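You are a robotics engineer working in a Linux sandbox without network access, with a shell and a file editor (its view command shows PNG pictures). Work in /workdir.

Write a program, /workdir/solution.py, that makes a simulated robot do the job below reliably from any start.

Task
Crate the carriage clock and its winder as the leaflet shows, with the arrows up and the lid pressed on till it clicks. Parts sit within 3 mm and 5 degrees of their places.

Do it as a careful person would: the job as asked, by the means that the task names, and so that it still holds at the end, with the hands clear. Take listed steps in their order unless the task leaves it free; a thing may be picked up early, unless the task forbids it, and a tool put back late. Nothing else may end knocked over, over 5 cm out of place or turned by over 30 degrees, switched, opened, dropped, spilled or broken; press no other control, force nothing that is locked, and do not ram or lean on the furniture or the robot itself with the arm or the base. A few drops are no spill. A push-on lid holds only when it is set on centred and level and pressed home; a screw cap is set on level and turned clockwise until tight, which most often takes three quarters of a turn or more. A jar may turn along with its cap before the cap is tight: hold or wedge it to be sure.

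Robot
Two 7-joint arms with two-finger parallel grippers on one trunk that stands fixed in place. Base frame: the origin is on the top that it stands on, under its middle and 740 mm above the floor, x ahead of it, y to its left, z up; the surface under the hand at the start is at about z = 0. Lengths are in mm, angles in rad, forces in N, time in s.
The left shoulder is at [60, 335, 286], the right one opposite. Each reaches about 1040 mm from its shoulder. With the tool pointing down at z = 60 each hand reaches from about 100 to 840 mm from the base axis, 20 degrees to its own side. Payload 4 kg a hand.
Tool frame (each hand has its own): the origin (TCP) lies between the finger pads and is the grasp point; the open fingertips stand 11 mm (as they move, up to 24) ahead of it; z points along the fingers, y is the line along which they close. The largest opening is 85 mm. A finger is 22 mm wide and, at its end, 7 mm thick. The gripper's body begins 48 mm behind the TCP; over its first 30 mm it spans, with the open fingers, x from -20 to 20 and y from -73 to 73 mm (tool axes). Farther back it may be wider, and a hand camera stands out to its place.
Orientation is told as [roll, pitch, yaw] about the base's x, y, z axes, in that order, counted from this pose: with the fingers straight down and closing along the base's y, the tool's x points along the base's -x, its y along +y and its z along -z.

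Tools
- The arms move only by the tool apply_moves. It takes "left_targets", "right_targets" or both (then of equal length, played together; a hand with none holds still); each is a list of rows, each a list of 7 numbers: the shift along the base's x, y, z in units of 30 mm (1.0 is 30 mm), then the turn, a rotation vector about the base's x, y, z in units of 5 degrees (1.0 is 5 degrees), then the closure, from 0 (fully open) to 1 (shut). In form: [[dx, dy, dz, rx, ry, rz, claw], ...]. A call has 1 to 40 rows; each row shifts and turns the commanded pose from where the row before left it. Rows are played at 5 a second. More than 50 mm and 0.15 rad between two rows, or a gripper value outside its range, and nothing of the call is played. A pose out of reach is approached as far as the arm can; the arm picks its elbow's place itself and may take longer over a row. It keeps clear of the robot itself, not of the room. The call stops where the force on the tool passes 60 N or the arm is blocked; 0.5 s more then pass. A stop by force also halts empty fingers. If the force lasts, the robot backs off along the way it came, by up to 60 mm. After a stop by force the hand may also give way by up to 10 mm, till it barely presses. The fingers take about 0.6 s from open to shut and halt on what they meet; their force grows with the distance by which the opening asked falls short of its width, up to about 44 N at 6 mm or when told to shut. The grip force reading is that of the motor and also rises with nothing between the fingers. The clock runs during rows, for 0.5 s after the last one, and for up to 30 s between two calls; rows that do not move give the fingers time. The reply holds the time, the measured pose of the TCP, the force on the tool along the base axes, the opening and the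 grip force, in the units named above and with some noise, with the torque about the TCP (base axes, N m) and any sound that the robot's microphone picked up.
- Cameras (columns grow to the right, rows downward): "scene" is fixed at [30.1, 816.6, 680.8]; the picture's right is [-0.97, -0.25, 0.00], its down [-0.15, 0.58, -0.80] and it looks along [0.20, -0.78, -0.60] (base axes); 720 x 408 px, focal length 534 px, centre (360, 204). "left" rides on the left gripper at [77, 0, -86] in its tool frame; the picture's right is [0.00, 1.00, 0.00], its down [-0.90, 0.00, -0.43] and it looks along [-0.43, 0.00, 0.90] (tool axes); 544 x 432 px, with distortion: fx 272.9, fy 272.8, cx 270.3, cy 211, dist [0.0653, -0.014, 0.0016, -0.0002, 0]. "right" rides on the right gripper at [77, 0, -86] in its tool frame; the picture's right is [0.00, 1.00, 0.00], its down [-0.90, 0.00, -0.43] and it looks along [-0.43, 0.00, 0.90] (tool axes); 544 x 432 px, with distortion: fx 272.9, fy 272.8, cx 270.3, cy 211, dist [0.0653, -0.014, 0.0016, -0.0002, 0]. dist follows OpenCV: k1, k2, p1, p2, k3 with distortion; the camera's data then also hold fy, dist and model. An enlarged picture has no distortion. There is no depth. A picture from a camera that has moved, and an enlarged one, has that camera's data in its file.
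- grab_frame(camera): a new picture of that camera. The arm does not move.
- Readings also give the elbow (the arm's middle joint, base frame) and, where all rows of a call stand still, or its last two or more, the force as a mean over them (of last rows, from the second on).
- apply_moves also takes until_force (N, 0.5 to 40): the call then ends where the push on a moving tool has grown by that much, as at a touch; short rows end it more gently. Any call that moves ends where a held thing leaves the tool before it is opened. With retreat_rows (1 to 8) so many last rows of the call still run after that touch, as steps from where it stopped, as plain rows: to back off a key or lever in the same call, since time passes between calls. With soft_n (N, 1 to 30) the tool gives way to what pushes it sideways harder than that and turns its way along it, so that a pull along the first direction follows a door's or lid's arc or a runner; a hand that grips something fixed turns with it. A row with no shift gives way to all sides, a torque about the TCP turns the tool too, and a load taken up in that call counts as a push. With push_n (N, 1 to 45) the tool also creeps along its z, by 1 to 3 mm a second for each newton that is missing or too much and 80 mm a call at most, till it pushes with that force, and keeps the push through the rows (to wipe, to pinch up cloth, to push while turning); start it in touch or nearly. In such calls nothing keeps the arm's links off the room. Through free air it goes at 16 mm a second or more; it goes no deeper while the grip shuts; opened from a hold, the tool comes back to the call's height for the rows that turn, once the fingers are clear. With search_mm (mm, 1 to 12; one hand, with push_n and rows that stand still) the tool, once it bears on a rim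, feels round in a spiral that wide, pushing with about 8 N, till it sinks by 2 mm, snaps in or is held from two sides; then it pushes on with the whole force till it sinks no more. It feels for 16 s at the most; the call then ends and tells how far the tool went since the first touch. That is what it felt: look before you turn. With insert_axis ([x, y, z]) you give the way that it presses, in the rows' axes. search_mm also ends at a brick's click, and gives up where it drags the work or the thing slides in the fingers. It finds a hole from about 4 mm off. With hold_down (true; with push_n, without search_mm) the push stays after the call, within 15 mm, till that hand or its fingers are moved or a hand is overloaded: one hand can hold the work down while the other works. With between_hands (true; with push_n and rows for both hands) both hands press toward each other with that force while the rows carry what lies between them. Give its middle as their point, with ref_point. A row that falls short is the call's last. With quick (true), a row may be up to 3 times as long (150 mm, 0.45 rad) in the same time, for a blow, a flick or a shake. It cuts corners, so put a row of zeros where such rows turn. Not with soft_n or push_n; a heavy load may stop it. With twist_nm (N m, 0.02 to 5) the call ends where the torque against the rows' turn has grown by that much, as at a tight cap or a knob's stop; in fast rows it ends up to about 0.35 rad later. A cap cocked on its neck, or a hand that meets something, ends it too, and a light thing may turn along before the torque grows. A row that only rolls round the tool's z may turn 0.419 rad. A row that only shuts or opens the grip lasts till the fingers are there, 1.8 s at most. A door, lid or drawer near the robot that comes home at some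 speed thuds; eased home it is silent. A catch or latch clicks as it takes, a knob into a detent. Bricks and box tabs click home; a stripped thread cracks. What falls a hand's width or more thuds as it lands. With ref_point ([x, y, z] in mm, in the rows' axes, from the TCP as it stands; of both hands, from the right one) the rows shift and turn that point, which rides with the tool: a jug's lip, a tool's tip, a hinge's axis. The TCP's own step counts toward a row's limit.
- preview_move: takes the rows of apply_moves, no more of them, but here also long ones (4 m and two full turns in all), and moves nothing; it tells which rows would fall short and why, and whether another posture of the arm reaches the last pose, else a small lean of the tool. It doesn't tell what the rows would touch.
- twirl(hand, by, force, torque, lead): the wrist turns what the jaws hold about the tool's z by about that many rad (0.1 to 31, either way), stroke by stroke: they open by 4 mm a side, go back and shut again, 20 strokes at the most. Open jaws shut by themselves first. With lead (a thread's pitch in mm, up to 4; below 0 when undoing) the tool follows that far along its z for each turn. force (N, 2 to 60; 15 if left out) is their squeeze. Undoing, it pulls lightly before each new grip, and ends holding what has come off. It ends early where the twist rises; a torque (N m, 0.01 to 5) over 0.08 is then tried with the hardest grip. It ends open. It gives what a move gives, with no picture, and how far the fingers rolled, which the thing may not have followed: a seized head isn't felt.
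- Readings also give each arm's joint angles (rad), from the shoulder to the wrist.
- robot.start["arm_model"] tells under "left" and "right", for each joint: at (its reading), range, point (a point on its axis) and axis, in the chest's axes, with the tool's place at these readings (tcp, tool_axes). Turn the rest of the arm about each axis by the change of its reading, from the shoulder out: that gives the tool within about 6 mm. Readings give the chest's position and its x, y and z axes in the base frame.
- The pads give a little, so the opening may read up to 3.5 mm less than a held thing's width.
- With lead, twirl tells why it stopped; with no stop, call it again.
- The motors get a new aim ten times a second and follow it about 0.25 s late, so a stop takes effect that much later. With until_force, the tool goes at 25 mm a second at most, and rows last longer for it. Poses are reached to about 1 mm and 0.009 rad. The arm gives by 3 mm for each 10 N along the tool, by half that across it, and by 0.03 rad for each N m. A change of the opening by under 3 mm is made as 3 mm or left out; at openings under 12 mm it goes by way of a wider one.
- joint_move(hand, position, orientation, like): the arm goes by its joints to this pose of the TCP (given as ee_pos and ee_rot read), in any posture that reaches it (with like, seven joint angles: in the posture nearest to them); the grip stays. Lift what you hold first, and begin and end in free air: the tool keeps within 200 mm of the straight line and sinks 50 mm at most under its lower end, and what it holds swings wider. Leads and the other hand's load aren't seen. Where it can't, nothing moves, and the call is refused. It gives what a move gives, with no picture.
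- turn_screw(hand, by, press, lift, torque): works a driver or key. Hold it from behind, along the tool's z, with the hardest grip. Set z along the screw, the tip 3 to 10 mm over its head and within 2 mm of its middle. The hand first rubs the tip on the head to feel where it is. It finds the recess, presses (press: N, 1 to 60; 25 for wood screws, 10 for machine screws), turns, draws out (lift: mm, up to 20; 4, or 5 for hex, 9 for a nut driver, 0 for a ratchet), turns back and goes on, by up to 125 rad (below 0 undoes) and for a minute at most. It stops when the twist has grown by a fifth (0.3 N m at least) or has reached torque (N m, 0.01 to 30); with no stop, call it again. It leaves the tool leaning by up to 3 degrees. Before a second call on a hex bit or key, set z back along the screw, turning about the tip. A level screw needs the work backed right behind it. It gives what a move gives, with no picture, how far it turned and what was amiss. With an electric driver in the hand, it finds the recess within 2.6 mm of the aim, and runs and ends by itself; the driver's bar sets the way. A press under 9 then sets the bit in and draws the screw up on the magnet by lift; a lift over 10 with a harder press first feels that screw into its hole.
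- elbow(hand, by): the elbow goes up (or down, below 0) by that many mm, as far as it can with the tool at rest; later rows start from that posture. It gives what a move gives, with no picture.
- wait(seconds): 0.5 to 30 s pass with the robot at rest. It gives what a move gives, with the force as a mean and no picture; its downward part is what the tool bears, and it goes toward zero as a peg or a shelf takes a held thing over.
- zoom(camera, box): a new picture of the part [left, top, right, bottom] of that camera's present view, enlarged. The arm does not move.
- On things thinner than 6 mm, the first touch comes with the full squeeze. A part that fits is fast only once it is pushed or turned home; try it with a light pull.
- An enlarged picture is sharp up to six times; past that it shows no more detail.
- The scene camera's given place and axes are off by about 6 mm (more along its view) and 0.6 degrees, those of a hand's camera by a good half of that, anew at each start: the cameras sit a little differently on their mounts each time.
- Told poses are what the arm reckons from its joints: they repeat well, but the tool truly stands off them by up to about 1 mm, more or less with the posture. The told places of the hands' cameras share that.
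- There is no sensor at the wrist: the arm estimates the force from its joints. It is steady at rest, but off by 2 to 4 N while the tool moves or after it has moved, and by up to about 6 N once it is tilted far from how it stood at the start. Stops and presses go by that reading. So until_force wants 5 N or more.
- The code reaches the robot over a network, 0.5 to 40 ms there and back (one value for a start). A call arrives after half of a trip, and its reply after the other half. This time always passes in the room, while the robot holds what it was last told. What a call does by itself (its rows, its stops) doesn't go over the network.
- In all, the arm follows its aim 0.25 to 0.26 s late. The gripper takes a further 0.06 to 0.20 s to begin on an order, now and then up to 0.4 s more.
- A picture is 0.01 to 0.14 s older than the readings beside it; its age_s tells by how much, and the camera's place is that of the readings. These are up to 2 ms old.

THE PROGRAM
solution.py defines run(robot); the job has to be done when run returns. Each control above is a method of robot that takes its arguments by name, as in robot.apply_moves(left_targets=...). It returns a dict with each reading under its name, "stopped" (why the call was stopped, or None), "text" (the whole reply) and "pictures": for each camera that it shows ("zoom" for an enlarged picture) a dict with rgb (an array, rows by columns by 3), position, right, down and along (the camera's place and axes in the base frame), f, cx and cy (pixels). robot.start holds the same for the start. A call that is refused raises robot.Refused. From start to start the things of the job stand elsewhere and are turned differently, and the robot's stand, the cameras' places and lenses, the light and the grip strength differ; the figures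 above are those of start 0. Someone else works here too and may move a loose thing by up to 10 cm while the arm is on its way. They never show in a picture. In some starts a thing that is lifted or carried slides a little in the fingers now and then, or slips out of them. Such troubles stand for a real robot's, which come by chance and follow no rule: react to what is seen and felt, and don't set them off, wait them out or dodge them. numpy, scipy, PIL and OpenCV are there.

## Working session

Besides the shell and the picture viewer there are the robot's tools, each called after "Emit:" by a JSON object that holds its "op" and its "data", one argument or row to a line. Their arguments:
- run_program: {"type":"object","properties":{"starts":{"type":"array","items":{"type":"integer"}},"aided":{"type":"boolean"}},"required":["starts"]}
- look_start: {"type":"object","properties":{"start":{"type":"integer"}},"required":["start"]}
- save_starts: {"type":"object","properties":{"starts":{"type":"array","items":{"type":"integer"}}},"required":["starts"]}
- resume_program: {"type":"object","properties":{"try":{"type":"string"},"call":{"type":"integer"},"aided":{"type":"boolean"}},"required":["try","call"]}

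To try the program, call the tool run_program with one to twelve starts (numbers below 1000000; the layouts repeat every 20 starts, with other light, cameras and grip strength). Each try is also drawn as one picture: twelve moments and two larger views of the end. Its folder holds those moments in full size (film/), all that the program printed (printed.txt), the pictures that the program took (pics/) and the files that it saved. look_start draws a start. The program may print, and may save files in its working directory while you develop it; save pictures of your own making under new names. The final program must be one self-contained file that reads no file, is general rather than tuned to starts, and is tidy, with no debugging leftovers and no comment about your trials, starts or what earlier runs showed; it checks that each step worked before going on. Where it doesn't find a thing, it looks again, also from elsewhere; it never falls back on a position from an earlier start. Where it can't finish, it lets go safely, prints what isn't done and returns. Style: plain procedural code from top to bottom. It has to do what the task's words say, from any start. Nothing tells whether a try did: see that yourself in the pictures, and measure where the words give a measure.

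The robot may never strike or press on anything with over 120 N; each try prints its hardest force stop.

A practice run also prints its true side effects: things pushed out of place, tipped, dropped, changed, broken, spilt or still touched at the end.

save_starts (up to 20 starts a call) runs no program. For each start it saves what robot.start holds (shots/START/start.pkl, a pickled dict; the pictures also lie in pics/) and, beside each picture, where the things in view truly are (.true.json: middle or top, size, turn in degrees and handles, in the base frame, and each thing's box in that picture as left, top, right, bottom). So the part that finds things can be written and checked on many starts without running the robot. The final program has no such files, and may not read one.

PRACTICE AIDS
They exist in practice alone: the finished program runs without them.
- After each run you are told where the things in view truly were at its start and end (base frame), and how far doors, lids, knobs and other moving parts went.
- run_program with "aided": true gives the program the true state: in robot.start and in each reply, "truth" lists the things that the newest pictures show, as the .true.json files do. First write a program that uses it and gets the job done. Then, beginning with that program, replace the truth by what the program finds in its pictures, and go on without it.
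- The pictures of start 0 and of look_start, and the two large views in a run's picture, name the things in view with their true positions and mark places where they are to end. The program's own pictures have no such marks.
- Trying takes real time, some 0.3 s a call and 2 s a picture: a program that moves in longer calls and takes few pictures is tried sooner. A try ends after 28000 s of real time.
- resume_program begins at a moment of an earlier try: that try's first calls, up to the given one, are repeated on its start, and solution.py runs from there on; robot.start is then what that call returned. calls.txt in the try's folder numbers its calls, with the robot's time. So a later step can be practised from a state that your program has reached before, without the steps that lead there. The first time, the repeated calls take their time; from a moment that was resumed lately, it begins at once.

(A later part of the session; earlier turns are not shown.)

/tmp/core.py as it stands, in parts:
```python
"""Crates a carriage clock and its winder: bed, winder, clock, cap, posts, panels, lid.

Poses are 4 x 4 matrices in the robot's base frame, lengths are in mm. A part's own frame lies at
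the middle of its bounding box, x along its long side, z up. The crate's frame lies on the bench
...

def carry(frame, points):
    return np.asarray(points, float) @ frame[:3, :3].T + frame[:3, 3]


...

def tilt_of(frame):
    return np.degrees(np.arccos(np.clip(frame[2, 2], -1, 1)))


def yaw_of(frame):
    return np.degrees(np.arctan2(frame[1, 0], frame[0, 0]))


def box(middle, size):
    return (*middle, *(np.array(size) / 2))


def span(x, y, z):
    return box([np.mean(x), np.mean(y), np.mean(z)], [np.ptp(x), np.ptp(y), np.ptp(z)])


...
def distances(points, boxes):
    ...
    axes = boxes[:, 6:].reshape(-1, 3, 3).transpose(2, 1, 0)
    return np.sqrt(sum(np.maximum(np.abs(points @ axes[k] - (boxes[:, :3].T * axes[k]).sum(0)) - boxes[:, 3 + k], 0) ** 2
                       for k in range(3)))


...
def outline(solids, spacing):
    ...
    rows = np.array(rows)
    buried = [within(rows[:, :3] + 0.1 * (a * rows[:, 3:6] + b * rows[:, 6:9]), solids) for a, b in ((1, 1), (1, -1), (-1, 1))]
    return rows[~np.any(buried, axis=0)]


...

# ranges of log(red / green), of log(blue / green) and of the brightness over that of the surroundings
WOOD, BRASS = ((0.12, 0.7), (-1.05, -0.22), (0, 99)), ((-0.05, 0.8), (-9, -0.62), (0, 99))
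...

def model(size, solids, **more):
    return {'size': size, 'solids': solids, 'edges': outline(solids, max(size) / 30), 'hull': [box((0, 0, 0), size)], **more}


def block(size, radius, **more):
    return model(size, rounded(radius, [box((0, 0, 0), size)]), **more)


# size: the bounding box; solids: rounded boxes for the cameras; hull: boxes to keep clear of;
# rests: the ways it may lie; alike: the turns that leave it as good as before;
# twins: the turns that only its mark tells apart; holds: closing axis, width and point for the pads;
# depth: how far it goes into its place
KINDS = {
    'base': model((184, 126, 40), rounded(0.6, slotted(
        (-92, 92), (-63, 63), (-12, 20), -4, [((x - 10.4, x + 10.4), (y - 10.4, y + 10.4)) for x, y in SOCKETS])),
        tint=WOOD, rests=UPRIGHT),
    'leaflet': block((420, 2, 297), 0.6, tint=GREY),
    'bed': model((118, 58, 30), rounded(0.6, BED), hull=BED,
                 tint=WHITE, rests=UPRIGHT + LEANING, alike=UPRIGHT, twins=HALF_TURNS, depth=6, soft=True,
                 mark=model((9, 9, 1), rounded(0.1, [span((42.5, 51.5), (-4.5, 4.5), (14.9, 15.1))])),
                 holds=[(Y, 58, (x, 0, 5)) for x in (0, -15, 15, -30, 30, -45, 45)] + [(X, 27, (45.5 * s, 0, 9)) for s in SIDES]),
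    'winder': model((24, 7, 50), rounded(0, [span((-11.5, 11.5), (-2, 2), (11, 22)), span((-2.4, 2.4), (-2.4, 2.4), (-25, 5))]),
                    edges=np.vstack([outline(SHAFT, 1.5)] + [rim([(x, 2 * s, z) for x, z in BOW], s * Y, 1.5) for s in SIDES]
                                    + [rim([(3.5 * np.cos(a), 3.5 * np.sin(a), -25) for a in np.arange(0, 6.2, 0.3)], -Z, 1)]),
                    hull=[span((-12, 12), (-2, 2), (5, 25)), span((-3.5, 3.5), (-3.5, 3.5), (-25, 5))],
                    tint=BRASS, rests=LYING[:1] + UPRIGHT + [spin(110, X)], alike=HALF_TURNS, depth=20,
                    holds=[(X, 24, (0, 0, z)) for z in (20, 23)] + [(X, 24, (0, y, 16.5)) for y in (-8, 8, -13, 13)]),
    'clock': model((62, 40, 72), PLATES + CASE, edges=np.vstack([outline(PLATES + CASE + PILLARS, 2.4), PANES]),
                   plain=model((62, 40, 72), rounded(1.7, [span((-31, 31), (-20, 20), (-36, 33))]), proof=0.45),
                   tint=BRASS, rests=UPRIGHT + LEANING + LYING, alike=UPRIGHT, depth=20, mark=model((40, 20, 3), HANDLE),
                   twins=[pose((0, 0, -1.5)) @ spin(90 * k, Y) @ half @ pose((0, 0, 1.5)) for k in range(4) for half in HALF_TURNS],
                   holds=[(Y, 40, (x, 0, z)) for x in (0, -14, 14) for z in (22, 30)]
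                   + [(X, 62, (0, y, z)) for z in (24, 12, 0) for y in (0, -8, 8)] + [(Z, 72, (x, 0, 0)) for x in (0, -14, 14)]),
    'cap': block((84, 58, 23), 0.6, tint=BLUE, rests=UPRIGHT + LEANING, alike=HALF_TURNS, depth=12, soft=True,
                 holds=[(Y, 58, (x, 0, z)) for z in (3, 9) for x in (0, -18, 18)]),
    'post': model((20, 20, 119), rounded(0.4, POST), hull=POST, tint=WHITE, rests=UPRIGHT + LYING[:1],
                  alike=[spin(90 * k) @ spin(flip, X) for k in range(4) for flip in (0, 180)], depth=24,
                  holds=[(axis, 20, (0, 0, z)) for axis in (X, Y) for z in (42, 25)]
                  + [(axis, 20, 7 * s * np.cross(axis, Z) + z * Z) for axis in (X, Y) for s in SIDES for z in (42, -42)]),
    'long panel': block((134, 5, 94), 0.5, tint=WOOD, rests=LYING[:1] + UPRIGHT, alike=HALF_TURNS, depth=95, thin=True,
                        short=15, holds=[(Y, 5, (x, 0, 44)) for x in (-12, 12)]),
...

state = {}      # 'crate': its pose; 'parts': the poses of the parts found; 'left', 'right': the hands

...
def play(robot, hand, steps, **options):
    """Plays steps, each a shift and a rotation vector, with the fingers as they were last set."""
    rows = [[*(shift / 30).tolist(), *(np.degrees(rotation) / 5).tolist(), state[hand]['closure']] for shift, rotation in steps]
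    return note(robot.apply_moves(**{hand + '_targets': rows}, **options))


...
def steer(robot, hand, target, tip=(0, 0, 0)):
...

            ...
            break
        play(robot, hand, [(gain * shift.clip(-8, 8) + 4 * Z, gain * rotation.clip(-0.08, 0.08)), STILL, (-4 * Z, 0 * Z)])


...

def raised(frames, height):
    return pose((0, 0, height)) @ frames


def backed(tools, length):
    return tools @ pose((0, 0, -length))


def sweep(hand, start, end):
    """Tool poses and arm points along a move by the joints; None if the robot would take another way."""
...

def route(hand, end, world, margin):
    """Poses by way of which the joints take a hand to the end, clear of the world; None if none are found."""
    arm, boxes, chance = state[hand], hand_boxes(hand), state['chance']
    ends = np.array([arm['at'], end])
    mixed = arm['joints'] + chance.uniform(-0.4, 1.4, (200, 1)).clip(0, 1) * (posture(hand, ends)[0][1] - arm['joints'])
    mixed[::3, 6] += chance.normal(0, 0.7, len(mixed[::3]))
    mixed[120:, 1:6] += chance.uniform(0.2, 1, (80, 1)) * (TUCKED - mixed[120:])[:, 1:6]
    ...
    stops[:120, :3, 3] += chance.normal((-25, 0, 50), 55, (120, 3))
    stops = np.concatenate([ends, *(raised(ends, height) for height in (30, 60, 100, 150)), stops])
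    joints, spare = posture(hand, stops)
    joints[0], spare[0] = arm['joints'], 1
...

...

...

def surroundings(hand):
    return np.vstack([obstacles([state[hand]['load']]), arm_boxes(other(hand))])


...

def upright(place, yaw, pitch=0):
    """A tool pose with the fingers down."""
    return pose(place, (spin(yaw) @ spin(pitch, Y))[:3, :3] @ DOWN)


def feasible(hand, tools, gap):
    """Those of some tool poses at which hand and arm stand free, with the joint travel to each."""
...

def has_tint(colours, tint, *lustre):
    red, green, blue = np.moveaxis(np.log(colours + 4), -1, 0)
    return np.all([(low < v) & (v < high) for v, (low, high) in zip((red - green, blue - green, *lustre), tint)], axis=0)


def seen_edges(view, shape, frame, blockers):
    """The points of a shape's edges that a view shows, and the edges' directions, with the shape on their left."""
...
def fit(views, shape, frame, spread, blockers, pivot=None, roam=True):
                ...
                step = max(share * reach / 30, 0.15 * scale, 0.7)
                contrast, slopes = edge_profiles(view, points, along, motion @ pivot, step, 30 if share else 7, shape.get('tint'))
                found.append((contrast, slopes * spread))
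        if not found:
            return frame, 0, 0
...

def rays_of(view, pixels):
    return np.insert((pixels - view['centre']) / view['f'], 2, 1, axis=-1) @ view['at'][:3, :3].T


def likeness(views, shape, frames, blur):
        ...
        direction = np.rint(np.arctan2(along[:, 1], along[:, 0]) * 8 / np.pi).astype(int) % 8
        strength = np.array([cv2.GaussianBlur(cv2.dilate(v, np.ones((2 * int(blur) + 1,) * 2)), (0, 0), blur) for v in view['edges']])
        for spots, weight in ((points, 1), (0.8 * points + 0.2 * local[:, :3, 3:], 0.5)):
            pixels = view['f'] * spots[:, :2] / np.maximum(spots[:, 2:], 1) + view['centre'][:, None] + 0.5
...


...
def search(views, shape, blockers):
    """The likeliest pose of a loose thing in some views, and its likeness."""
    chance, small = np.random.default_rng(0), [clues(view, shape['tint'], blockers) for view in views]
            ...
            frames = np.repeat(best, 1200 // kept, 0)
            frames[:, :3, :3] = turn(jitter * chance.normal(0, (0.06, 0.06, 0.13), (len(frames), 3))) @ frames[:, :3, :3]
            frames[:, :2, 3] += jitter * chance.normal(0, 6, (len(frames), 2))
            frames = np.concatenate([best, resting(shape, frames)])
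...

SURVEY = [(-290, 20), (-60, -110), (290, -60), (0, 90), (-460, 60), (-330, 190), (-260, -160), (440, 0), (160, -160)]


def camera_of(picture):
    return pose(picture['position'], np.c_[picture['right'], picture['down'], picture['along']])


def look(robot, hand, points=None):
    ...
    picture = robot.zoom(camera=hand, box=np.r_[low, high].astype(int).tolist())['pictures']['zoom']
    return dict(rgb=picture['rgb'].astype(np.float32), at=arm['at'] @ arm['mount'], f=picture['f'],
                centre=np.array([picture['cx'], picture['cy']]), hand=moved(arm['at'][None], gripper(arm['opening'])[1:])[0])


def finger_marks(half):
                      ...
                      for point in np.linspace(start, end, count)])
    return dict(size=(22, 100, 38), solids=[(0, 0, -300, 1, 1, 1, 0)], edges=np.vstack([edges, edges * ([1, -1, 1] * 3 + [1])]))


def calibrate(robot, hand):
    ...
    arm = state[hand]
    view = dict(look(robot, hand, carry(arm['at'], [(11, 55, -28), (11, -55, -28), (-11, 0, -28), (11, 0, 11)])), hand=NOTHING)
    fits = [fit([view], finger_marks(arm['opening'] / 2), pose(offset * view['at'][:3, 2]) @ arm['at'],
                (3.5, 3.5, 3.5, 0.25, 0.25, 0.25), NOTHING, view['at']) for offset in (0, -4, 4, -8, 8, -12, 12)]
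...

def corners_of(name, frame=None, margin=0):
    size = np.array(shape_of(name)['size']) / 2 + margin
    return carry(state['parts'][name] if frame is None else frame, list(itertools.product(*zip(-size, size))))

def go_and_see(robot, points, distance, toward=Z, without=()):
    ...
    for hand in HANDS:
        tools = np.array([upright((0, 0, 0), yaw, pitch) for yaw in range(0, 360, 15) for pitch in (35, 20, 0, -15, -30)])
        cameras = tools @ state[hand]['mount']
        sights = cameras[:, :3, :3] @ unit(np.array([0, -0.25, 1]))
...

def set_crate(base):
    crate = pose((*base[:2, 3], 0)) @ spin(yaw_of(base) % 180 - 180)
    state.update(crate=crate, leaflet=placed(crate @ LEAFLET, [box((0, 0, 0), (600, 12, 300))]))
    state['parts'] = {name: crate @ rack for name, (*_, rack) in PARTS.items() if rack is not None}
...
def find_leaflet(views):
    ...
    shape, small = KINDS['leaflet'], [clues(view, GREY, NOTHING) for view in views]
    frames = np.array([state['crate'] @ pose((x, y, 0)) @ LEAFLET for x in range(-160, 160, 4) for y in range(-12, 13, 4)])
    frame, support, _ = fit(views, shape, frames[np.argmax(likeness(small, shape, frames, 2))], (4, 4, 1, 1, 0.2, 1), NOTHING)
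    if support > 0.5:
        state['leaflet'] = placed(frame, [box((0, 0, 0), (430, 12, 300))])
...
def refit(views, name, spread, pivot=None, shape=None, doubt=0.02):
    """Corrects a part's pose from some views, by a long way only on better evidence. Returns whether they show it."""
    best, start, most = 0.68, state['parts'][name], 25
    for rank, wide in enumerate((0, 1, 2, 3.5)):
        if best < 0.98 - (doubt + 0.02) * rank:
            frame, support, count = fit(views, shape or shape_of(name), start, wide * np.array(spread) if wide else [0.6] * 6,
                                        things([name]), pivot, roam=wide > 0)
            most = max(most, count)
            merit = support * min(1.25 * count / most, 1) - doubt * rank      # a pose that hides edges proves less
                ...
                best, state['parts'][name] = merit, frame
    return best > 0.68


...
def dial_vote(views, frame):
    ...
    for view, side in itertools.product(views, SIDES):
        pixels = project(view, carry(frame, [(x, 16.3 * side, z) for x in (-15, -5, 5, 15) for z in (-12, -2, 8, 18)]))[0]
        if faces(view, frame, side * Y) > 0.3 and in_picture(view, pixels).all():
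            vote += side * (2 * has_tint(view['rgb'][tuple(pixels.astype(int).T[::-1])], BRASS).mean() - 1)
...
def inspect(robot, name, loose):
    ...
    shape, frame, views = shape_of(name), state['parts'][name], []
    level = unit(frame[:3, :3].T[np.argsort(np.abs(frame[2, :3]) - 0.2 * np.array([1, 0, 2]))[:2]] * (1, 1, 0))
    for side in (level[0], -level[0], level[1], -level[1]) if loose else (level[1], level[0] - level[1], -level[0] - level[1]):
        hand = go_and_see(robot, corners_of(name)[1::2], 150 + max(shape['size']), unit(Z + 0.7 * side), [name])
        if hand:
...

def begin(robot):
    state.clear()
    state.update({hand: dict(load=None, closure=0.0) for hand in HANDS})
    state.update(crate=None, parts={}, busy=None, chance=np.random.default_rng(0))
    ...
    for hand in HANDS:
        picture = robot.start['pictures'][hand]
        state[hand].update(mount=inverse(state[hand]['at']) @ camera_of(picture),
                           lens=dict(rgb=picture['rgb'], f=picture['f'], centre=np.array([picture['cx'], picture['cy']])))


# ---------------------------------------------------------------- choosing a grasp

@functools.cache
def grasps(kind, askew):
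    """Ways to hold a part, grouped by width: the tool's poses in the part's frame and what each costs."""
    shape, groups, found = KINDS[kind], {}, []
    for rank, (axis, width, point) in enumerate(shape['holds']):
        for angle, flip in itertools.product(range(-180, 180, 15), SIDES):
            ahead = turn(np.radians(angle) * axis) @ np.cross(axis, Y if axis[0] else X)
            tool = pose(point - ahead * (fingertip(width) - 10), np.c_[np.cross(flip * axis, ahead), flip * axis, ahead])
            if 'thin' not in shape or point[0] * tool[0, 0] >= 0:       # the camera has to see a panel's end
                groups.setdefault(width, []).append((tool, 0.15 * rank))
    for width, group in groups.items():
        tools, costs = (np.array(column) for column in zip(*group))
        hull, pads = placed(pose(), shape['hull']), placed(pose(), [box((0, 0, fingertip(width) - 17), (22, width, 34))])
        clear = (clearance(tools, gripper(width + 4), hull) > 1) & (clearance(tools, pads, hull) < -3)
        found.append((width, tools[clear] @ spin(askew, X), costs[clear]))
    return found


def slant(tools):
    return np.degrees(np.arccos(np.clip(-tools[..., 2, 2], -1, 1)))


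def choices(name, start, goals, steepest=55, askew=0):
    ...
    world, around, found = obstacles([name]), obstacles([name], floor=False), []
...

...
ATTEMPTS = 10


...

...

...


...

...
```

```bash
cd /workdir && bash dev/mk.sh && cp /tmp/off.py /tmp/off_old.py && rm -rf dev_bak_038 && cp -r dev dev_bak_038 && python - <<'E'
def edit(f,pairs):
    s=open(f).read()
    for a,b in pairs:
        assert s.count(a)==1,(f,a,s.count(a)); s=s.replace(a,b)
    open(f,'w').write(s)

edit('dev/a_head.py',[('''"""Crates a carriage clock and its winder: bed, winder, clock, cap, posts, panels, lid.

''','''"""Crates a carriage clock and its winder in the leaflet's order: bed, winder, clock, cap, posts, panels, lid.

Each part is found by fitting a model of its edges to the hand cameras' pictures. It is then taken, measured
again in the fingers, lined up with the parts that it goes into, lowered by feel and checked in its place.

''')])

edit('dev/b_geom.py',[('''def tilt_of(frame):
    return np.degrees(np.arccos(np.clip(frame[2, 2], -1, 1)))


''',''),
('''def carry(frame, points):
''','''def carry(frame, points):
    """Points given in a frame, in the frame's parent."""
'''),
('''def yaw_of(frame):''','''def raised(frames, height):
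    return pose((0, 0, height)) @ frames


def backed(tools, length):
    return tools @ pose((0, 0, -length))


def yaw_of(frame):'''),
('''def box(middle, size):
''','''def box(middle, size):
    """A box as its middle and half sizes."""
'''),
('''def span(x, y, z):
''','''def span(x, y, z):
    """A box from its three ranges."""
'''),
('''    return np.sqrt(sum(np.maximum(np.abs(points @ axes[k] - (boxes[:, :3].T * axes[k]).sum(0)) - boxes[:, 3 + k], 0) ** 2
                       for k in range(3)))
''','''    beyond = (np.abs(points @ axes[k] - (boxes[:, :3].T * axes[k]).sum(0)) - boxes[:, 3 + k] for k in range(3))
    return np.sqrt(sum(np.maximum(gap, 0) ** 2 for gap in beyond))
''')])

s=open('dev/c_parts.py').read()
i=s.index('# ranges of log(red'); j=s.index('state = {}')
s=s[:i]+'''def model(size, solids, **more):
    """A shape of rounded boxes, with its edges for the cameras and its bounding box as the hull to keep clear of."""
    edges = outline(solids, max(size) / 30)
    return {'size': size, 'solids': solids, 'edges': edges, 'hull': [box((0, 0, 0), size)], **more}


def block(size, radius, **more):
    return model(size, rounded(radius, [box((0, 0, 0), size)]), **more)


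def window(ahead, aside):
    """The edges round a side of the clock's case, which is set back between its plates and pillars."""
    corners = [ahead + side * aside + z * Z for side, z in ((-1, -26.7), (1, -26.7), (1, 27.4), (-1, 27.4))]
    return rim(corners, unit(ahead), 2.4) * ([1] * 6 + [-1] * 3 + [0])


# Tints: ranges of log(red / green), of log(blue / green) and of the brightness over that of the surroundings.
WOOD = ((0.12, 0.7), (-1.05, -0.22), (0, 99))
BRASS = ((-0.05, 0.8), (-9, -0.62), (0, 99))
WHITE = ((-0.15, 0.27), (-0.38, 0.2), (1.45, 99))
BLUE = ((-9, -0.18), (0.03, 9), (0, 99))
GREY = ((-0.2, 0.27), (-0.38, 0.25), (0, 99))

UPRIGHT, FLAT, ON_END, LEANING = [pose()], [spin(90, X)], [spin(90, Y)], [spin(18, X), spin(18, Y)]
HALF_TURNS = [pose(), spin(180)]

BASE = slotted((-92, 92), (-63, 63), (-12, 20), -4, [((x - 10.4, x + 10.4), (y - 10.4, y + 10.4)) for x, y in SOCKETS])
BED = slotted((-59, 59), (-29, 29), (-15, 15), -5, [((-32, 32), (-21, 21))])
POST = [box((0, 0, 0), (8, 8, 119))] + [box((6.55 * a, 6.55 * b, 0), (6.7, 6.7, 119)) for a in SIDES for b in SIDES]
LID = [span((-88, 88), (-59, 59), (-17, -3)), span((-55, 55), (-11, 11), (-5, 17))]

CLOCK = (rounded(1.9, [span((-30.7, 30.7), (-19.8, 19.8), z) for z in ((-36, -26.7), (27.4, 33.4))])
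         + rounded(0, [span((-28.5, 28.5), (-16.3, 16.3), (-33, 30))]))
PILLARS = rounded(3, [box((27.45 * a, 16.3 * b, 0), (6, 6, 60)) for a in SIDES for b in SIDES])
HANDLE = rounded(1.3, [span((-12, 12), (10.6, 13.4), (33, 35.8))]
                 + [span((a * 16.6, a * 19.4), (-3, 8), (33, 35.8)) for a in SIDES])
CLOCK_EDGES = np.vstack([outline(CLOCK + PILLARS, 2.4)] + [window(16.3 * s * Y, 24.7 * X) for s in SIDES]
                        + [window(28.5 * s * X, 13.8 * Y) for s in SIDES])

BOW = [(x * s, z) for s in SIDES for x, z in [(4, 5), (12, 11), (12, 22), (9, 25)][::s]]
WINDER = rounded(0, [span((-11.5, 11.5), (-2, 2), (11, 22)), span((-2.4, 2.4), (-2.4, 2.4), (-25, 5))])
WINDER_EDGES = np.vstack([outline(rounded(3.5, [span((-3.5, 3.5), (-3.5, 3.5), (-28, 8))]), 1.5)]
                         + [rim([(x, 2 * s, z) for x, z in BOW], s * Y, 1.5) for s in SIDES]
                         + [rim([(3.5 * np.cos(a), 3.5 * np.sin(a), -25) for a in np.arange(0, 6.2, 0.3)], -Z, 1)])

# rests: the ways a part may lie           alike: the turns that leave it as good as before
# plain: a simpler shape to search with    twins: the turns that only its mark tells apart
# depth: how far it goes into its place    short: how much of that it slides by itself
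# holds: closing axis, width and point for the pads, the best first
KINDS = {
    'base': model((184, 126, 40), rounded(0.6, BASE), tint=WOOD, rests=UPRIGHT),
    'leaflet': block((420, 2, 297), 0.6, tint=GREY),
    'bed': model(
        (118, 58, 30), rounded(0.6, BED), hull=BED, tint=WHITE, rests=UPRIGHT + LEANING, alike=UPRIGHT,
        twins=HALF_TURNS, mark=model((9, 9, 1), rounded(0.1, [span((42.5, 51.5), (-4.5, 4.5), (14.9, 15.1))])),
        depth=6, soft=True,
        holds=[(Y, 58, (x, 0, 5)) for x in (0, -15, 15, -30, 30, -45, 45)]
        + [(X, 27, (45.5 * s, 0, 9)) for s in SIDES]),
    'winder': model(
        (24, 7, 50), WINDER, edges=WINDER_EDGES, tint=BRASS, rests=FLAT + UPRIGHT + [spin(110, X)], alike=HALF_TURNS,
        hull=[span((-12, 12), (-2, 2), (5, 25)), span((-3.5, 3.5), (-3.5, 3.5), (-25, 5))], depth=20, topples=True,
        holds=[(X, 24, (0, 0, z)) for z in (20, 23)] + [(X, 24, (0, y, 16.5)) for y in (-8, 8, -13, 13)]),
    'clock': model(
        (62, 40, 72), CLOCK, edges=CLOCK_EDGES, tint=BRASS, rests=UPRIGHT + LEANING + FLAT + ON_END, alike=UPRIGHT,
        plain=model((62, 40, 72), rounded(1.7, [span((-31, 31), (-20, 20), (-36, 33))]), proof=0.45),
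        twins=[pose(-1.5 * Z) @ spin(90 * k, Y) @ half @ pose(1.5 * Z) for k in range(4) for half in HALF_TURNS],
        mark=model((40, 20, 3), HANDLE), depth=20,
        holds=[(Y, 40, (x, 0, z)) for x in (0, -14, 14) for z in (22, 30)]
        + [(X, 62, (0, y, z)) for z in (24, 12, 0) for y in (0, -8, 8)] + [(Z, 72, (x, 0, 0)) for x in (0, -14, 14)]),
    'cap': block(
        (84, 58, 23), 0.6, tint=BLUE, rests=UPRIGHT + LEANING, alike=HALF_TURNS, depth=12, soft=True,
        holds=[(Y, 58, (x, 0, z)) for z in (3, 9) for x in (0, -18, 18)]),
    'post': model(
        (20, 20, 119), rounded(0.4, POST), hull=POST, tint=WHITE, rests=UPRIGHT + FLAT, depth=24,
        alike=[spin(90 * k) @ spin(flip, X) for k in range(4) for flip in (0, 180)],
        holds=[(axis, 20, (0, 0, z)) for axis in (X, Y) for z in (42, 25)]
        + [(axis, 20, 7 * s * np.cross(axis, Z) + z * Z) for axis in (X, Y) for s in SIDES for z in (42, -42)]),
    'long panel': block(
        (134, 5, 94), 0.5, tint=WOOD, rests=FLAT + UPRIGHT, alike=HALF_TURNS, depth=95, short=15,
        thin=True, topples=True, holds=[(Y, 5, (x, 0, 44)) for x in (-12, 12)]),
    'short panel': block(
        (76, 5, 94), 0.5, tint=WOOD, rests=FLAT + UPRIGHT, alike=HALF_TURNS, depth=95,
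        thin=True, topples=True, holds=[(Y, 5, (0, 0, 34))]),
    'lid': model(
        (176, 118, 34), rounded(0.5, LID[:1]) + rounded(2, LID[1:]), hull=LID, tint=WOOD, rests=UPRIGHT,
        alike=HALF_TURNS, depth=8, holds=[(Y, 22, (x, 0, z)) for x in (0, -15, 15) for z in (10, 15)]),
}

# In the leaflet's order. name: kind, its place in the finished crate, the parts that it goes into, and the
# rack in which the job board keeps it, in the crate's frame (None: it lies loose).
PARTS = {
    'base': ('base', pose((0, 0, DECK - 20)), [], None),
    'foam bed': ('bed', pose((0, 0, DECK + 15)), ['base'], None),
    'winder': ('winder', pose((47, 0, 89)), ['foam bed'], pose((-345, -85, 43))),
    'clock': ('clock', pose((0, 0, 100)), ['foam bed'], None),
    'foam cap': ('cap', pose((0, 0, 135.5)), ['clock'], None),
    **{f'post {i + 1}': ('post', pose((x, y, RIM - 59.5)), ['base'], pose((-170 - 65 * i, 100, 77.5)))
       for i, (x, y) in enumerate(SOCKETS)},
    'far panel': ('long panel', pose((0, 43, 101)), ['post 1', 'post 2'], pose((210, 60, 61))),
    'near panel': ('long panel', pose((0, -43, 101)), ['post 3', 'post 4'], pose((210, 115, 61))),
    'left panel': ('short panel', pose((-72, 0, 101)) @ spin(90), ['post 2', 'post 4'], pose((355, 60, 61))),
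    'right panel': ('short panel', pose((72, 0, 101)) @ spin(90), ['post 1', 'post 3'], pose((355, 115, 61))),
    'lid': ('lid', pose((0, 0, RIM + 9)), [f'post {i + 1}' for i in range(4)], None),
}

# The job board and the room, in the crate's frame.
BOARD = span((-440, 440), (-155, 155), (0, MAT))
BLOCKS = ([span((s * 62, s * 101), (t * 33, t * 72), (MAT, 30)) for s in SIDES for t in SIDES]
          + [box((-345, -85, 22), (22, 22, 16))])
GROUND = [BOARD, *BLOCKS, span((-92, 92), (-63, 63), (MAT, DECK))]      # what a loose thing may lie on
FIXTURES = (BLOCKS + [box((-170 - 65 * i, 100, 22), (34, 34, 16)) for i in range(4)]
            + [box((x + s * reach, y, 20), (16, 20, 12)) for x, reach in ((210, 45), (355, 19)) for y in (60, 115)
               for s in SIDES])
ROOM = ([span((-900, 900), (60, 420), (654, 1200)), span((-900, 900), (64, 105), (642, 654))]       # shelf
        + [span((x - 14, x + 14), (105, 420), (615, 654)) for x in (-775, -262, 262, 775)]          # brackets
        + [span((-900, 900), (400, 500), (0, 1200)), span((820, 900), (-900, 500), (0, 1200)),      # walls
           span((-790, -560), (-150, 90), (0, 55)), span((495, 740), (-120, 50), (0, 110))])        # cloths
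LEAFLET = pose((0, 250, 132.5)) @ spin(-27, X)      # about where its sheet leans

# In the base frame. Until the crate has been found, the hands keep out of all the room that things may take.
UNKNOWN = placed(pose(), [span((345, 900), (-1200, 1200), (642, 1200)), span((90, 700), (-1200, 1200), (0, 150))])
BENCH = placed(pose(), [span((-1500, 1500), (-1500, 1500), (-50, 0))])
ROBOT = placed(pose(), [box((60, 330 * s, 170), (96, 96, 340)) for s in SIDES]
               + [box((0, 0, 50), (90, 90, 100)), span((-90, 65), (-32, 32), (70, 130)),
                  span((-110, 35), (-25, 25), (130, 420))])

# What is known. 'crate', 'leaflet', 'parts': where they are; 'left', 'right': each arm's readings, camera and
# load; 'busy': the hand at work; 'chance': the random numbers for planning ways.
state = {}


def shape_of(name):
    return KINDS[PARTS[name][0]]


def things(without=()):
    """The robot's trunk and the things on the bench that have been found, as placed boxes."""
    found = [placed(frame, shape_of(name)['hull']) for name, frame in state['parts'].items() if name not in without]
    if state['crate'] is not None:
        found += [placed(state['crate'], FIXTURES), state['leaflet']]
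    return np.vstack([ROBOT] + found)


def obstacles(without=(), floor=True):
    """All that the arms have to keep clear of."""
    room = UNKNOWN if state['crate'] is None else placed(state['crate'], ROOM + [BOARD] * floor)
    return np.vstack([things(without), room] + [BENCH] * floor)
'''
open('dev/c_parts.py','w').write(s)
edit('dev/c_parts.py',[('''    buried = [within(rows[:, :3] + 0.1 * (a * rows[:, 3:6] + b * rows[:, 6:9]), solids) for a, b in ((1, 1), (1, -1), (-1, 1))]
''','''    buried = [within(rows[:, :3] + 0.1 * (a * rows[:, 3:6] + b * rows[:, 6:9]), solids)
              for a, b in ((1, 1), (1, -1), (-1, 1))]
''')])

edit('dev/d_arm.py',[('''def raised(frames, height):
    return pose((0, 0, height)) @ frames


def backed(tools, length):
    return tools @ pose((0, 0, -length))


''',''),
('''    rows = [[*(shift / 30).tolist(), *(np.degrees(rotation) / 5).tolist(), state[hand]['closure']] for shift, rotation in steps]
''','''    rows = [np.r_[shift / 30, np.degrees(rotation) / 5, state[hand]['closure']].tolist() for shift, rotation in steps]
'''),
('''        play(robot, hand, [(gain * shift.clip(-8, 8) + 4 * Z, gain * rotation.clip(-0.08, 0.08)), STILL, (-4 * Z, 0 * Z)])
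''','''        correction = (gain * shift.clip(-8, 8) + 4 * Z, gain * rotation.clip(-0.08, 0.08))
        play(robot, hand, [correction, STILL, (-4 * Z, 0 * Z)])
'''),
('''def route(hand, end, world, margin):
    """Poses by way of which the joints take a hand to the end, clear of the world; None if none are found."""
    arm, boxes, chance = state[hand], hand_boxes(hand), state['chance']
    ends = np.array([arm['at'], end])
    mixed = arm['joints'] + chance.uniform(-0.4, 1.4, (200, 1)).clip(0, 1) * (posture(hand, ends)[0][1] - arm['joints'])
''','''def waypoints(hand, ends):
    """Two tool poses, followed by some above them and some at random between them and a tucked arm."""
    start, chance = state[hand]['joints'], state['chance']
    mixed = start + chance.uniform(-0.4, 1.4, (200, 1)).clip(0, 1) * (posture(hand, ends)[0][1] - start)
'''),
('''    stops = np.concatenate([ends, *(raised(ends, height) for height in (30, 60, 100, 150)), stops])
''','''    return np.concatenate([ends, *(raised(ends, height) for height in (30, 60, 100, 150)), stops])


def route(hand, end, world, margin):
    """Poses by way of which the joints take a hand to the end, clear of the world; None if none are found.

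    Near an end that lies closer to something than the margin, the gap has only to grow with the distance.
    """
    arm, boxes = state[hand], hand_boxes(hand)
    ends = np.array([arm['at'], end])
    stops = waypoints(hand, ends)
'''),
('''def surroundings(hand):
''','''def surroundings(hand):
    """What a hand and its load have to keep clear of."""
'''),
])

edit('dev/e_edges.py',[('''def has_tint(colours, tint, *lustre):
    red, green, blue = np.moveaxis(np.log(colours + 4), -1, 0)
    return np.all([(low < v) & (v < high) for v, (low, high) in zip((red - green, blue - green, *lustre), tint)], axis=0)
''','''def has_tint(colours, tint, *lustre):
    """Whether colours lie in the ranges of a tint; their brightness counts only if it is given."""
    red, green, blue = np.moveaxis(np.log(colours + 4), -1, 0)
    measures = (red - green, blue - green, *lustre)
    return np.all([(low < measure) & (measure < high) for measure, (low, high) in zip(measures, tint)], axis=0)
'''),
('''                contrast, slopes = edge_profiles(view, points, along, motion @ pivot, step, 30 if share else 7, shape.get('tint'))
''','''                contrast, slopes = edge_profiles(view, points, along, motion @ pivot, step, 30 if share else 7,
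                                                 shape.get('tint'))
''')])

edit('dev/ef_find.py',[('''        strength = np.array([cv2.GaussianBlur(cv2.dilate(v, np.ones((2 * int(blur) + 1,) * 2)), (0, 0), blur) for v in view['edges']])
''','''        patch = np.ones((2 * int(blur) + 1,) * 2)
        strength = np.array([cv2.GaussianBlur(cv2.dilate(layer, patch), (0, 0), blur) for layer in view['edges']])
'''),
('''            frames[:, :3, :3] = turn(jitter * chance.normal(0, (0.06, 0.06, 0.13), (len(frames), 3))) @ frames[:, :3, :3]
''','''            wobble = turn(jitter * chance.normal(0, (0.06, 0.06, 0.13), (len(frames), 3)))
            frames[:, :3, :3] = wobble @ frames[:, :3, :3]
'''),
('''    """The likeliest pose of a loose thing in some views, and its likeness."""''','''    """The likeliest pose of a loose thing in some views, and a score: from about 0.25 on it is likely true."""'''),
('''def rays_of(view, pixels):
''','''def rays_of(view, pixels):
    """The directions in which some pixels look, each of depth one."""
''')])

edit('dev/f_look.py',[('''    return dict(rgb=picture['rgb'].astype(np.float32), at=arm['at'] @ arm['mount'], f=picture['f'],
                centre=np.array([picture['cx'], picture['cy']]), hand=moved(arm['at'][None], gripper(arm['opening'])[1:])[0])
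''','''    fingers = moved(arm['at'][None], gripper(arm['opening'])[1:])[0]
    return dict(view_from(picture), at=arm['at'] @ arm['mount'], hand=fingers)
'''),
('''def camera_of(picture):
    return pose(picture['position'], np.c_[picture['right'], picture['down'], picture['along']])
''','''def view_from(picture):
    """A picture with its camera's pose, focal length and centre."""
    return dict(rgb=picture['rgb'].astype(np.float32), f=picture['f'], centre=np.array([picture['cx'], picture['cy']]),
                at=pose(picture['position'], np.c_[picture['right'], picture['down'], picture['along']]))
'''),
('''SURVEY = [(-290, 20), (-60, -110), (290, -60), (0, 90), (-460, 60), (-330, 190), (-260, -160), (440, 0), (160, -160)]
''','''# Spots that the camera aims at to cover the board and the bench round it, in the crate's frame.
SURVEY = [(-290, 20), (-60, -110), (290, -60), (0, 90), (-460, 60), (-330, 190), (-260, -160), (440, 0), (160, -160)]
'''),
('''    return dict(size=(22, 100, 38), solids=[(0, 0, -300, 1, 1, 1, 0)], edges=np.vstack([edges, edges * ([1, -1, 1] * 3 + [1])]))
''','''    mirrored = edges * ([1, -1, 1] * 3 + [1])
    return dict(size=(22, 100, 38), solids=[(0, 0, -300, 1, 1, 1, 0)], edges=np.vstack([edges, mirrored]))
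'''),
('''    view = dict(look(robot, hand, carry(arm['at'], [(11, 55, -28), (11, -55, -28), (-11, 0, -28), (11, 0, 11)])), hand=NOTHING)
''','''    pads = carry(arm['at'], [(11, 55, -28), (11, -55, -28), (-11, 0, -28), (11, 0, 11)])
    view = dict(look(robot, hand, pads), hand=NOTHING)
'''),
('''def corners_of(name, frame=None, margin=0):
''','''def corners_of(name, frame=None, margin=0):
    """The corners of a part's bounding box, lower and upper ones in turn."""
'''),
('''        tools = np.array([upright((0, 0, 0), yaw, pitch) for yaw in range(0, 360, 15) for pitch in (35, 20, 0, -15, -30)])
''','''        tools = np.array([spin(yaw) @ spin(pitch, Y) @ pose(axes=DOWN)
                          for yaw in range(0, 360, 15) for pitch in (35, 20, 0, -15, -30)])
'''),
('''def set_crate(base):
''','''def set_crate(base):
    """Enters the crate's frame, and with it the racks in which the job board keeps its parts."""
'''),
('''    frames = np.array([state['crate'] @ pose((x, y, 0)) @ LEAFLET for x in range(-160, 160, 4) for y in range(-12, 13, 4)])
    frame, support, _ = fit(views, shape, frames[np.argmax(likeness(small, shape, frames, 2))], (4, 4, 1, 1, 0.2, 1), NOTHING)
''','''    shifts = np.array([pose((x, y, 0)) for x in range(-160, 160, 4) for y in range(-12, 13, 4)])
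    frames = state['crate'] @ shifts @ LEAFLET
    best = frames[np.argmax(likeness(small, shape, frames, 2))]
    frame, support, _ = fit(views, shape, best, (4, 4, 1, 1, 0.2, 1), NOTHING)
'''),
('''    """Corrects a part's pose from some views, by a long way only on better evidence. Returns whether they show it."""
    best, start, most = 0.68, state['parts'][name], 25
''','''    """Corrects a part's pose from some views, by a long way only on better evidence. Returns whether they show it."""
    best, start, most = CONFIRMED, state['parts'][name], 25
'''),
("    return best > 0.68\n","    return best > CONFIRMED\n"),
('''

def view_from(picture):''','''CONFIRMED = 0.68        # a part counts as seen if the pictures confirm this share of its edges


def view_from(picture):'''),
('''            frame, support, count = fit(views, shape or shape_of(name), start, wide * np.array(spread) if wide else [0.6] * 6,
                                        things([name]), pivot, roam=wide > 0)
''','''            scope = wide * np.array(spread) if wide else [0.6] * 6
            frame, support, count = fit(views, shape or shape_of(name), start, scope, things([name]), pivot, wide > 0)
'''),
('''        pixels = project(view, carry(frame, [(x, 16.3 * side, z) for x in (-15, -5, 5, 15) for z in (-12, -2, 8, 18)]))[0]
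''','''        spots = [(x, 16.3 * side, z) for x in (-15, -5, 5, 15) for z in (-12, -2, 8, 18)]
        pixels = project(view, carry(frame, spots))[0]
'''),
('''    level = unit(frame[:3, :3].T[np.argsort(np.abs(frame[2, :3]) - 0.2 * np.array([1, 0, 2]))[:2]] * (1, 1, 0))
    for side in (level[0], -level[0], level[1], -level[1]) if loose else (level[1], level[0] - level[1], -level[0] - level[1]):
''','''    one, two = unit(frame[:3, :3].T[np.argsort(np.abs(frame[2, :3]) - (0.2, 0, 0.4))[:2]] * (1, 1, 0))
    for side in (one, -one, two, -two) if loose else (two, one - two, -one - two):
'''),
('''def begin(robot):
''','''def begin(robot):
    """Enters the first readings and where the cameras are said to sit."""
'''),
('''        picture = robot.start['pictures'][hand]
        state[hand].update(mount=inverse(state[hand]['at']) @ camera_of(picture),
                           lens=dict(rgb=picture['rgb'], f=picture['f'], centre=np.array([picture['cx'], picture['cy']])))
''','''        view = view_from(robot.start['pictures'][hand])
        state[hand].update(lens=view, mount=inverse(state[hand]['at']) @ view['at'])
''')])
edit('dev/d_arm.py',[('''def upright(place, yaw, pitch=0):
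    """A tool pose with the fingers down."""
    return pose(place, (spin(yaw) @ spin(pitch, Y))[:3, :3] @ DOWN)


''','')])

open('dev/g_plan.py','w').write('''

# ---------------------------------------------------------------- choosing a grasp

@functools.cache
def grasps(kind, askew):
    """Ways to hold a part, grouped by width: the tool's poses in the part's frame and what each costs.

    They are askew by so many degrees; the pads turn the part square to them as they shut.
    """
    shape, groups, found = KINDS[kind], {}, []
    for rank, (axis, width, point) in enumerate(shape['holds']):
        for angle, flip in itertools.product(range(-180, 180, 15), SIDES):
            ahead = turn(np.radians(angle) * axis) @ np.cross(axis, Y if axis[0] else X)
            axes = np.c_[np.cross(flip * axis, ahead), flip * axis, ahead]
            if 'thin' not in shape or point[0] * axes[0, 0] >= 0:       # the camera has to see a panel's end
                tool = pose(point - ahead * (fingertip(width) - 10), axes)
                groups.setdefault(width, []).append((tool, 0.15 * rank))
    hull = placed(pose(), shape['hull'])
    for width, group in groups.items():
        tools, costs = (np.array(column) for column in zip(*group))
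        between_pads = placed(pose(), [box((0, 0, fingertip(width) - 17), (22, width, 34))])
        good = (clearance(tools, gripper(width + 4), hull) > 1) & (clearance(tools, between_pads, hull) < -3)
        found.append((width, tools[good] @ spin(askew, X), costs[good]))
    return found


def slant(tools):
    """How many degrees the fingers point away from straight down."""
    return np.degrees(np.arccos(np.clip(-tools[..., 2, 2], -1, 1)))


def pick_costs(name, hand, picks, width, askew):
    """What it costs a hand to take a part at some tool poses (endless if it can't), and the opening for each."""
    world, around = obstacles([name]), obstacles([name], floor=False)
    costs, chosen, keep = np.full(len(picks), np.inf), np.zeros(len(picks)), slant(picks) < 58
    for back, up in ((0, 0), (55, 0), (0, 45)):
        keep[keep] = arm_fits(hand, raised(backed(picks[keep], back), up), world)
    keep[keep] = clearance(picks[keep], gripper(width), world, 2) > 0
    picks, openings = picks[keep], np.minimum(width + np.array([22, 14, 8 + abs(askew) / 2]), STROKE)
    room = np.min([[clearance(backed(picks, back), gripper(opening), around, 8) for opening in openings]
                   for back in (0, 25, 55)], axis=0)
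    crowding = np.where(room < 2, np.inf, (8 - room) / 4 + [[0], [0.4], [0.7]])
    joints, margin = posture(hand, picks)
    costs[keep] = (crowding.min(0) + slant(picks) / 25 + 3 * np.maximum(0.5 - margin, 0)
                   + 0.1 * np.abs(joints[:, 6] - state[hand]['joints'][6]) + 0.5 * (hand != state['busy']))
    chosen[keep] = openings[crowding.argmin(0)]
    return costs, chosen


def choices(name, start, goals, steepest=55, askew=0):
    """Ways to take a part from a pose to one of some goals, best first, as (hand, grasp, width, opening, goal)."""
    world, found = obstacles([name]), []
    depth, short = shape_of(name)['depth'], shape_of(name).get('short', 0)
    for (width, tools, costs), hand in itertools.product(grasps(PARTS[name][0], askew), HANDS):
        keep = (slant(goals[:, None] @ tools) < steepest).any(0)
        tools, costs = tools[keep], costs[keep]
        extra, openings = pick_costs(name, hand, start @ tools, width, askew)
        puts = raised(goals[:, None] @ tools, short)
        keep = np.isfinite(extra) & (slant(puts) < steepest)
        for back, up in ((0, 0), (45, 0), (0, depth - short + 25)):
            keep[keep] = arm_fits(hand, raised(backed(puts[keep], back), up), world)
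        for back in (0, 20, 45):
            keep[keep] = clearance(backed(puts[keep], back), gripper(width + 8), world, 2) > 1
        puts, (goal, tool) = puts[keep], np.nonzero(keep)
        joints, margin = posture(hand, puts)
        totals = (costs + extra)[tool] + slant(puts) / 10 + 3 * np.maximum(0.5 - margin, 0)
        totals += 0.1 * np.abs(joints - posture(hand, start @ tools[tool])[0]).max(1)
        totals += 8 * np.maximum(puts[:, 2, 0], 0) * (width < 30)       # the camera would look down on it end on
        found += [(total, hand, tools[t], width, openings[t], goals[g]) for total, g, t in zip(totals, goal, tool)]
    return [entry[1:] for entry in sorted(found, key=lambda entry: entry[0])]


def free_spots(name, attitude):
    """Poses in which a part could be set down on the roomiest places of the mat."""
    places = carry(state['crate'], [(x, y, 60) for x in range(-380, 400, 20) for y in range(-100, 120, 20)])
    room = distances(places, things([name])).min(1) - np.linalg.norm(shape_of(name)['size'][:2]) / 2
    away = np.linalg.norm(places - state['crate'][:3, 3], axis=1)
    merit, spots = np.where(room > 15, room.clip(0, 45) - 0.03 * away, -np.inf), []
    while len(spots) < 24 and merit.max() > -np.inf:
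        place = places[merit.argmax()]
        spots += [pose(place) @ spin(yaw) @ attitude for yaw in range(0, 360, 45)]
        merit[np.linalg.norm(places - place, axis=1) < 150] = -np.inf
    return resting(shape_of(name), np.reshape(spots, (-1, 4, 4)))


def plan(name):
    """The ways to put a part in its place and True; failing those, ways to a better starting point and False.

    A better starting point is upright on a free spot or, failing that too, on a free spot as it lies.
    """
    shape, here = shape_of(name), state['parts'][name]
    stands = 'topples' not in shape
    goals = state['crate'] @ PARTS[name][1] @ np.array(shape['alike'])
    onward = free_spots(name, pose()) if stands else goals
    for askew in (0, 12, -12):
        found = choices(name, here, goals, 33 if stands else 55, askew)
        if found:
            return found, True
        found = choices(name, here, onward, askew=askew)
        if found:
            return found, False
    axis = np.argmax(np.abs(here[2, :3]))
    if axis == 2 and not stands:
        return [], False
    level = pose(axes=Rotation.align_vectors([Z], [np.eye(3)[axis] * np.sign(here[2, axis])])[0].as_matrix())
    spots = free_spots(name, level)
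    ways = np.array([len(choices(name, spot, onward)) for spot in spots])
    return choices(name, here, spots[ways > ways.max(initial=0) / 3]) or choices(name, here, spots[ways > 0]), False
''')

edit('dev/h_work.py',[('''PROBES = [(r * np.cos(a), r * np.sin(a), 0) for r, count in ((0.6, 4), (1.2, 8)) for a in np.arange(count) * 2 * np.pi / count]
ATTEMPTS = 10
''','''ATTEMPTS = 10       # for each part
PROBES = [spin(angle)[:3, 0] * radius for radius, step in ((0.6, 90), (1.2, 45)) for angle in range(0, 360, step)]
'''),
('''    shape = {key: np.array([(*carry(PARTS[mate][1], row[:3]), *row[3:]) for mate in mates for row in shape_of(mate)[key]])
             for key in ('solids', 'edges')}
''','''    shape = {key: np.array([(*carry(PARTS[mate][1], row[:3]), *row[3:])
                            for mate in mates for row in shape_of(mate)[key]]) for key in ('solids', 'edges')}
'''),
('''    views = [look(robot, hand, points) for points in (np.vstack([corners_of(mate) for mate in mates]), around[:2], around[2:])]
''','''    whole = np.vstack([corners_of(mate) for mate in mates])
    views = [look(robot, hand, points) for points in (whole, around[:2], around[2:])]
'''),
('''        shrink, solids = np.abs(arm['grip'][1, :3]).round() * (1 - arm['opening'] / arm['width']), np.array(shape['solids'])
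''','''        shrink = np.abs(arm['grip'][1, :3]).round() * (1 - arm['opening'] / arm['width'])
        solids = np.array(shape['solids'])
'''),
('''def insert(robot, hand, place):
    """Lines what is held up with its place and puts it in, feeling round if it catches. Returns whether it is in."""
    arm, name = state[hand], state[hand]['load']
    depth, foot = shape_of(name)['depth'], -Z * shape_of(name)['size'][2] / 2
    goes_in = {'foam cap': drops_on, 'lid': clicks_home}.get(name, slides_in)
    offset, bias, grip, cup = np.zeros(3), np.zeros(3), arm['grip'], name == 'foam cap'
    aside = 45 * unit((place - state['crate'])[:3, 3] * (1, 1, 0)) * ('thin' in shape_of(name))     # wood shows well against the mat
    for probe in PROBES:
        goal = pose(offset) @ place
        if not bring(robot, hand, pose(aside) @ raised(place, depth + 18)) or apart(grip, arm['grip'])[1] > (20 if cup else 9):
            break
''','''def insert(robot, hand, place):
    """Lines what is held up with its place and puts it in, feeling round if it catches. Returns whether it is in."""
    arm, name = state[hand], state[hand]['load']
    size, depth, cup = shape_of(name)['size'], shape_of(name)['depth'], name == 'foam cap'
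    goes_in = {'foam cap': drops_on, 'lid': clicks_home}.get(name, slides_in)
    offset, bias, grip, foot = np.zeros(3), np.zeros(3), arm['grip'], -Z * size[2] / 2
    hover = raised(place, depth + 18)
    if 'thin' in shape_of(name):    # it is measured beside the crate, where it stands out against the mat
        hover = pose(45 * unit((place - state['crate'])[:3, 3] * (1, 1, 0))) @ hover
    for probe in PROBES:
        goal = pose(offset) @ place
        if not bring(robot, hand, hover) or apart(grip, arm['grip'])[1] > (20 if cup else 9):
            break
'''),
('''        lean = state['parts'][name][:3, 2] * (1, 1, 0)      # a peg that has caught tips toward its hole, a cup the other way
        if np.linalg.norm(lean) * shape_of(name)['size'][0] > 2.5:
''','''        lean = state['parts'][name][:3, 2] * (1, 1, 0)
        if np.linalg.norm(lean) * size[0] > 2.5:        # a peg that has caught tips toward its hole, a cup away
'''),
('''        shift_hand(robot, hand, raised(arm['at'], max(goal[2, 3] + depth + 18 - state['parts'][name][2, 3], 12)), step=8)
''','''        shift_hand(robot, hand, raised(arm['at'], max(hover[2, 3] - state['parts'][name][2, 3], 12)), step=8)
'''),
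('''    return np.linalg.norm(shift) < 3 and shift[2] < 2 and min(apart(goal, state['parts'][name])[1] for goal in goals) < 4.5
''','''    angle = min(apart(goal, state['parts'][name])[1] for goal in goals)
    return np.linalg.norm(shift) < 3 and shift[2] < 2 and angle < 4.5
'''),
('''    if see_part(robot, hand, name) and in_place(name, site) or name == 'lid':
''','''    if (see_part(robot, hand, name) and in_place(name, site)) or name == 'lid':      # a lid that has caught is home
'''),
('''def run(robot):
    begin(robot)
    draw_back(robot)
    for hand in HANDS:
        if not calibrate(robot, hand) and park(robot, hand):
            calibrate(robot, hand)
    todo = list(PARTS)[1:]
    if find_crate(robot):
        find_leaflet(survey(robot, [name for name in todo if name not in state['parts']]))
        while todo and install(robot, todo[0]):
            todo.pop(0)
    for hand in HANDS:
        park(robot, hand)
''','''# ---------------------------------------------------------------- the job

def run(robot):
    begin(robot)
    todo = list(PARTS)[1:]
    try:
        draw_back(robot)
        for hand in HANDS:
            if not calibrate(robot, hand) and park(robot, hand):
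                calibrate(robot, hand)
        if find_crate(robot):
            find_leaflet(survey(robot, [name for name in todo if name not in state['parts']]))
            while todo and install(robot, todo[0]):
                todo.pop(0)
    except robot.Refused as refusal:
        print('The robot refused a call:', refusal)
    for hand in HANDS:
        name = state[hand]['load']
        if name:
            set_down(robot, hand, name, resting(shape_of(name), state['parts'][name][None])[0])
        park(robot, hand)
''')])
E
bash dev/mk.sh; awk 'length>120 {print FILENAME":"FNR": "length}' dev/[a-h]*_*.py; wc -l /tmp/core.py
cat > /tmp/t5.py <<'E'
import numpy as np
A={};B={}
exec(open('/tmp/off_old.py').read(),A); exec(open('/tmp/off.py').read(),B)
def same(a,b):
    if isinstance(a,dict): return all(same(a[k],b[k]) for k in a)
    if isinstance(a,(str,type(None))): return a==b
    try: return np.allclose(np.array(a,float),np.array(b,float))
    except Exception: return len(a)==len(b) and all(same(x,y) for x,y in zip(a,b))
for k in A['KINDS']:
    for f in A['KINDS'][k]:
        if not same(A['KINDS'][k][f],B['KINDS'][k][f]): print('DIFF',k,f)
for n in ('PARTS','FIXTURES','ROOM','ROBOT','PROBES','GROUND'): print(n,same(A[n],B[n]),end=' ')
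import time
for run,vid in (('036_start66',30),('036_start67',12),('036_start71',10),('036_start78',33)):
    for G in (A,B): G['restore'](G['view_of'](run,vid))
    for name in list(A['PARTS'])[1:]:
        if name not in A['state']['parts']: continue
        t=time.time(); a=A['plan'](name); t1=time.time(); b=B['plan'](name); t2=time.time()
        if not same(a,b): print(run,name,'DIFF',len(a[0]),len(b[0]), same(a[0][:1],b[0][:1]))
    print(run,'ok')
E
python /tmp/t5.py
```

```text
1459 /tmp/core.py
PARTS True FIXTURES True ROOM True ROBOT True PROBES True GROUND True 036_start66 ok
036_start67 post 1 DIFF 536 536 True
036_start67 ok
036_start71 ok
036_start78 ok
```

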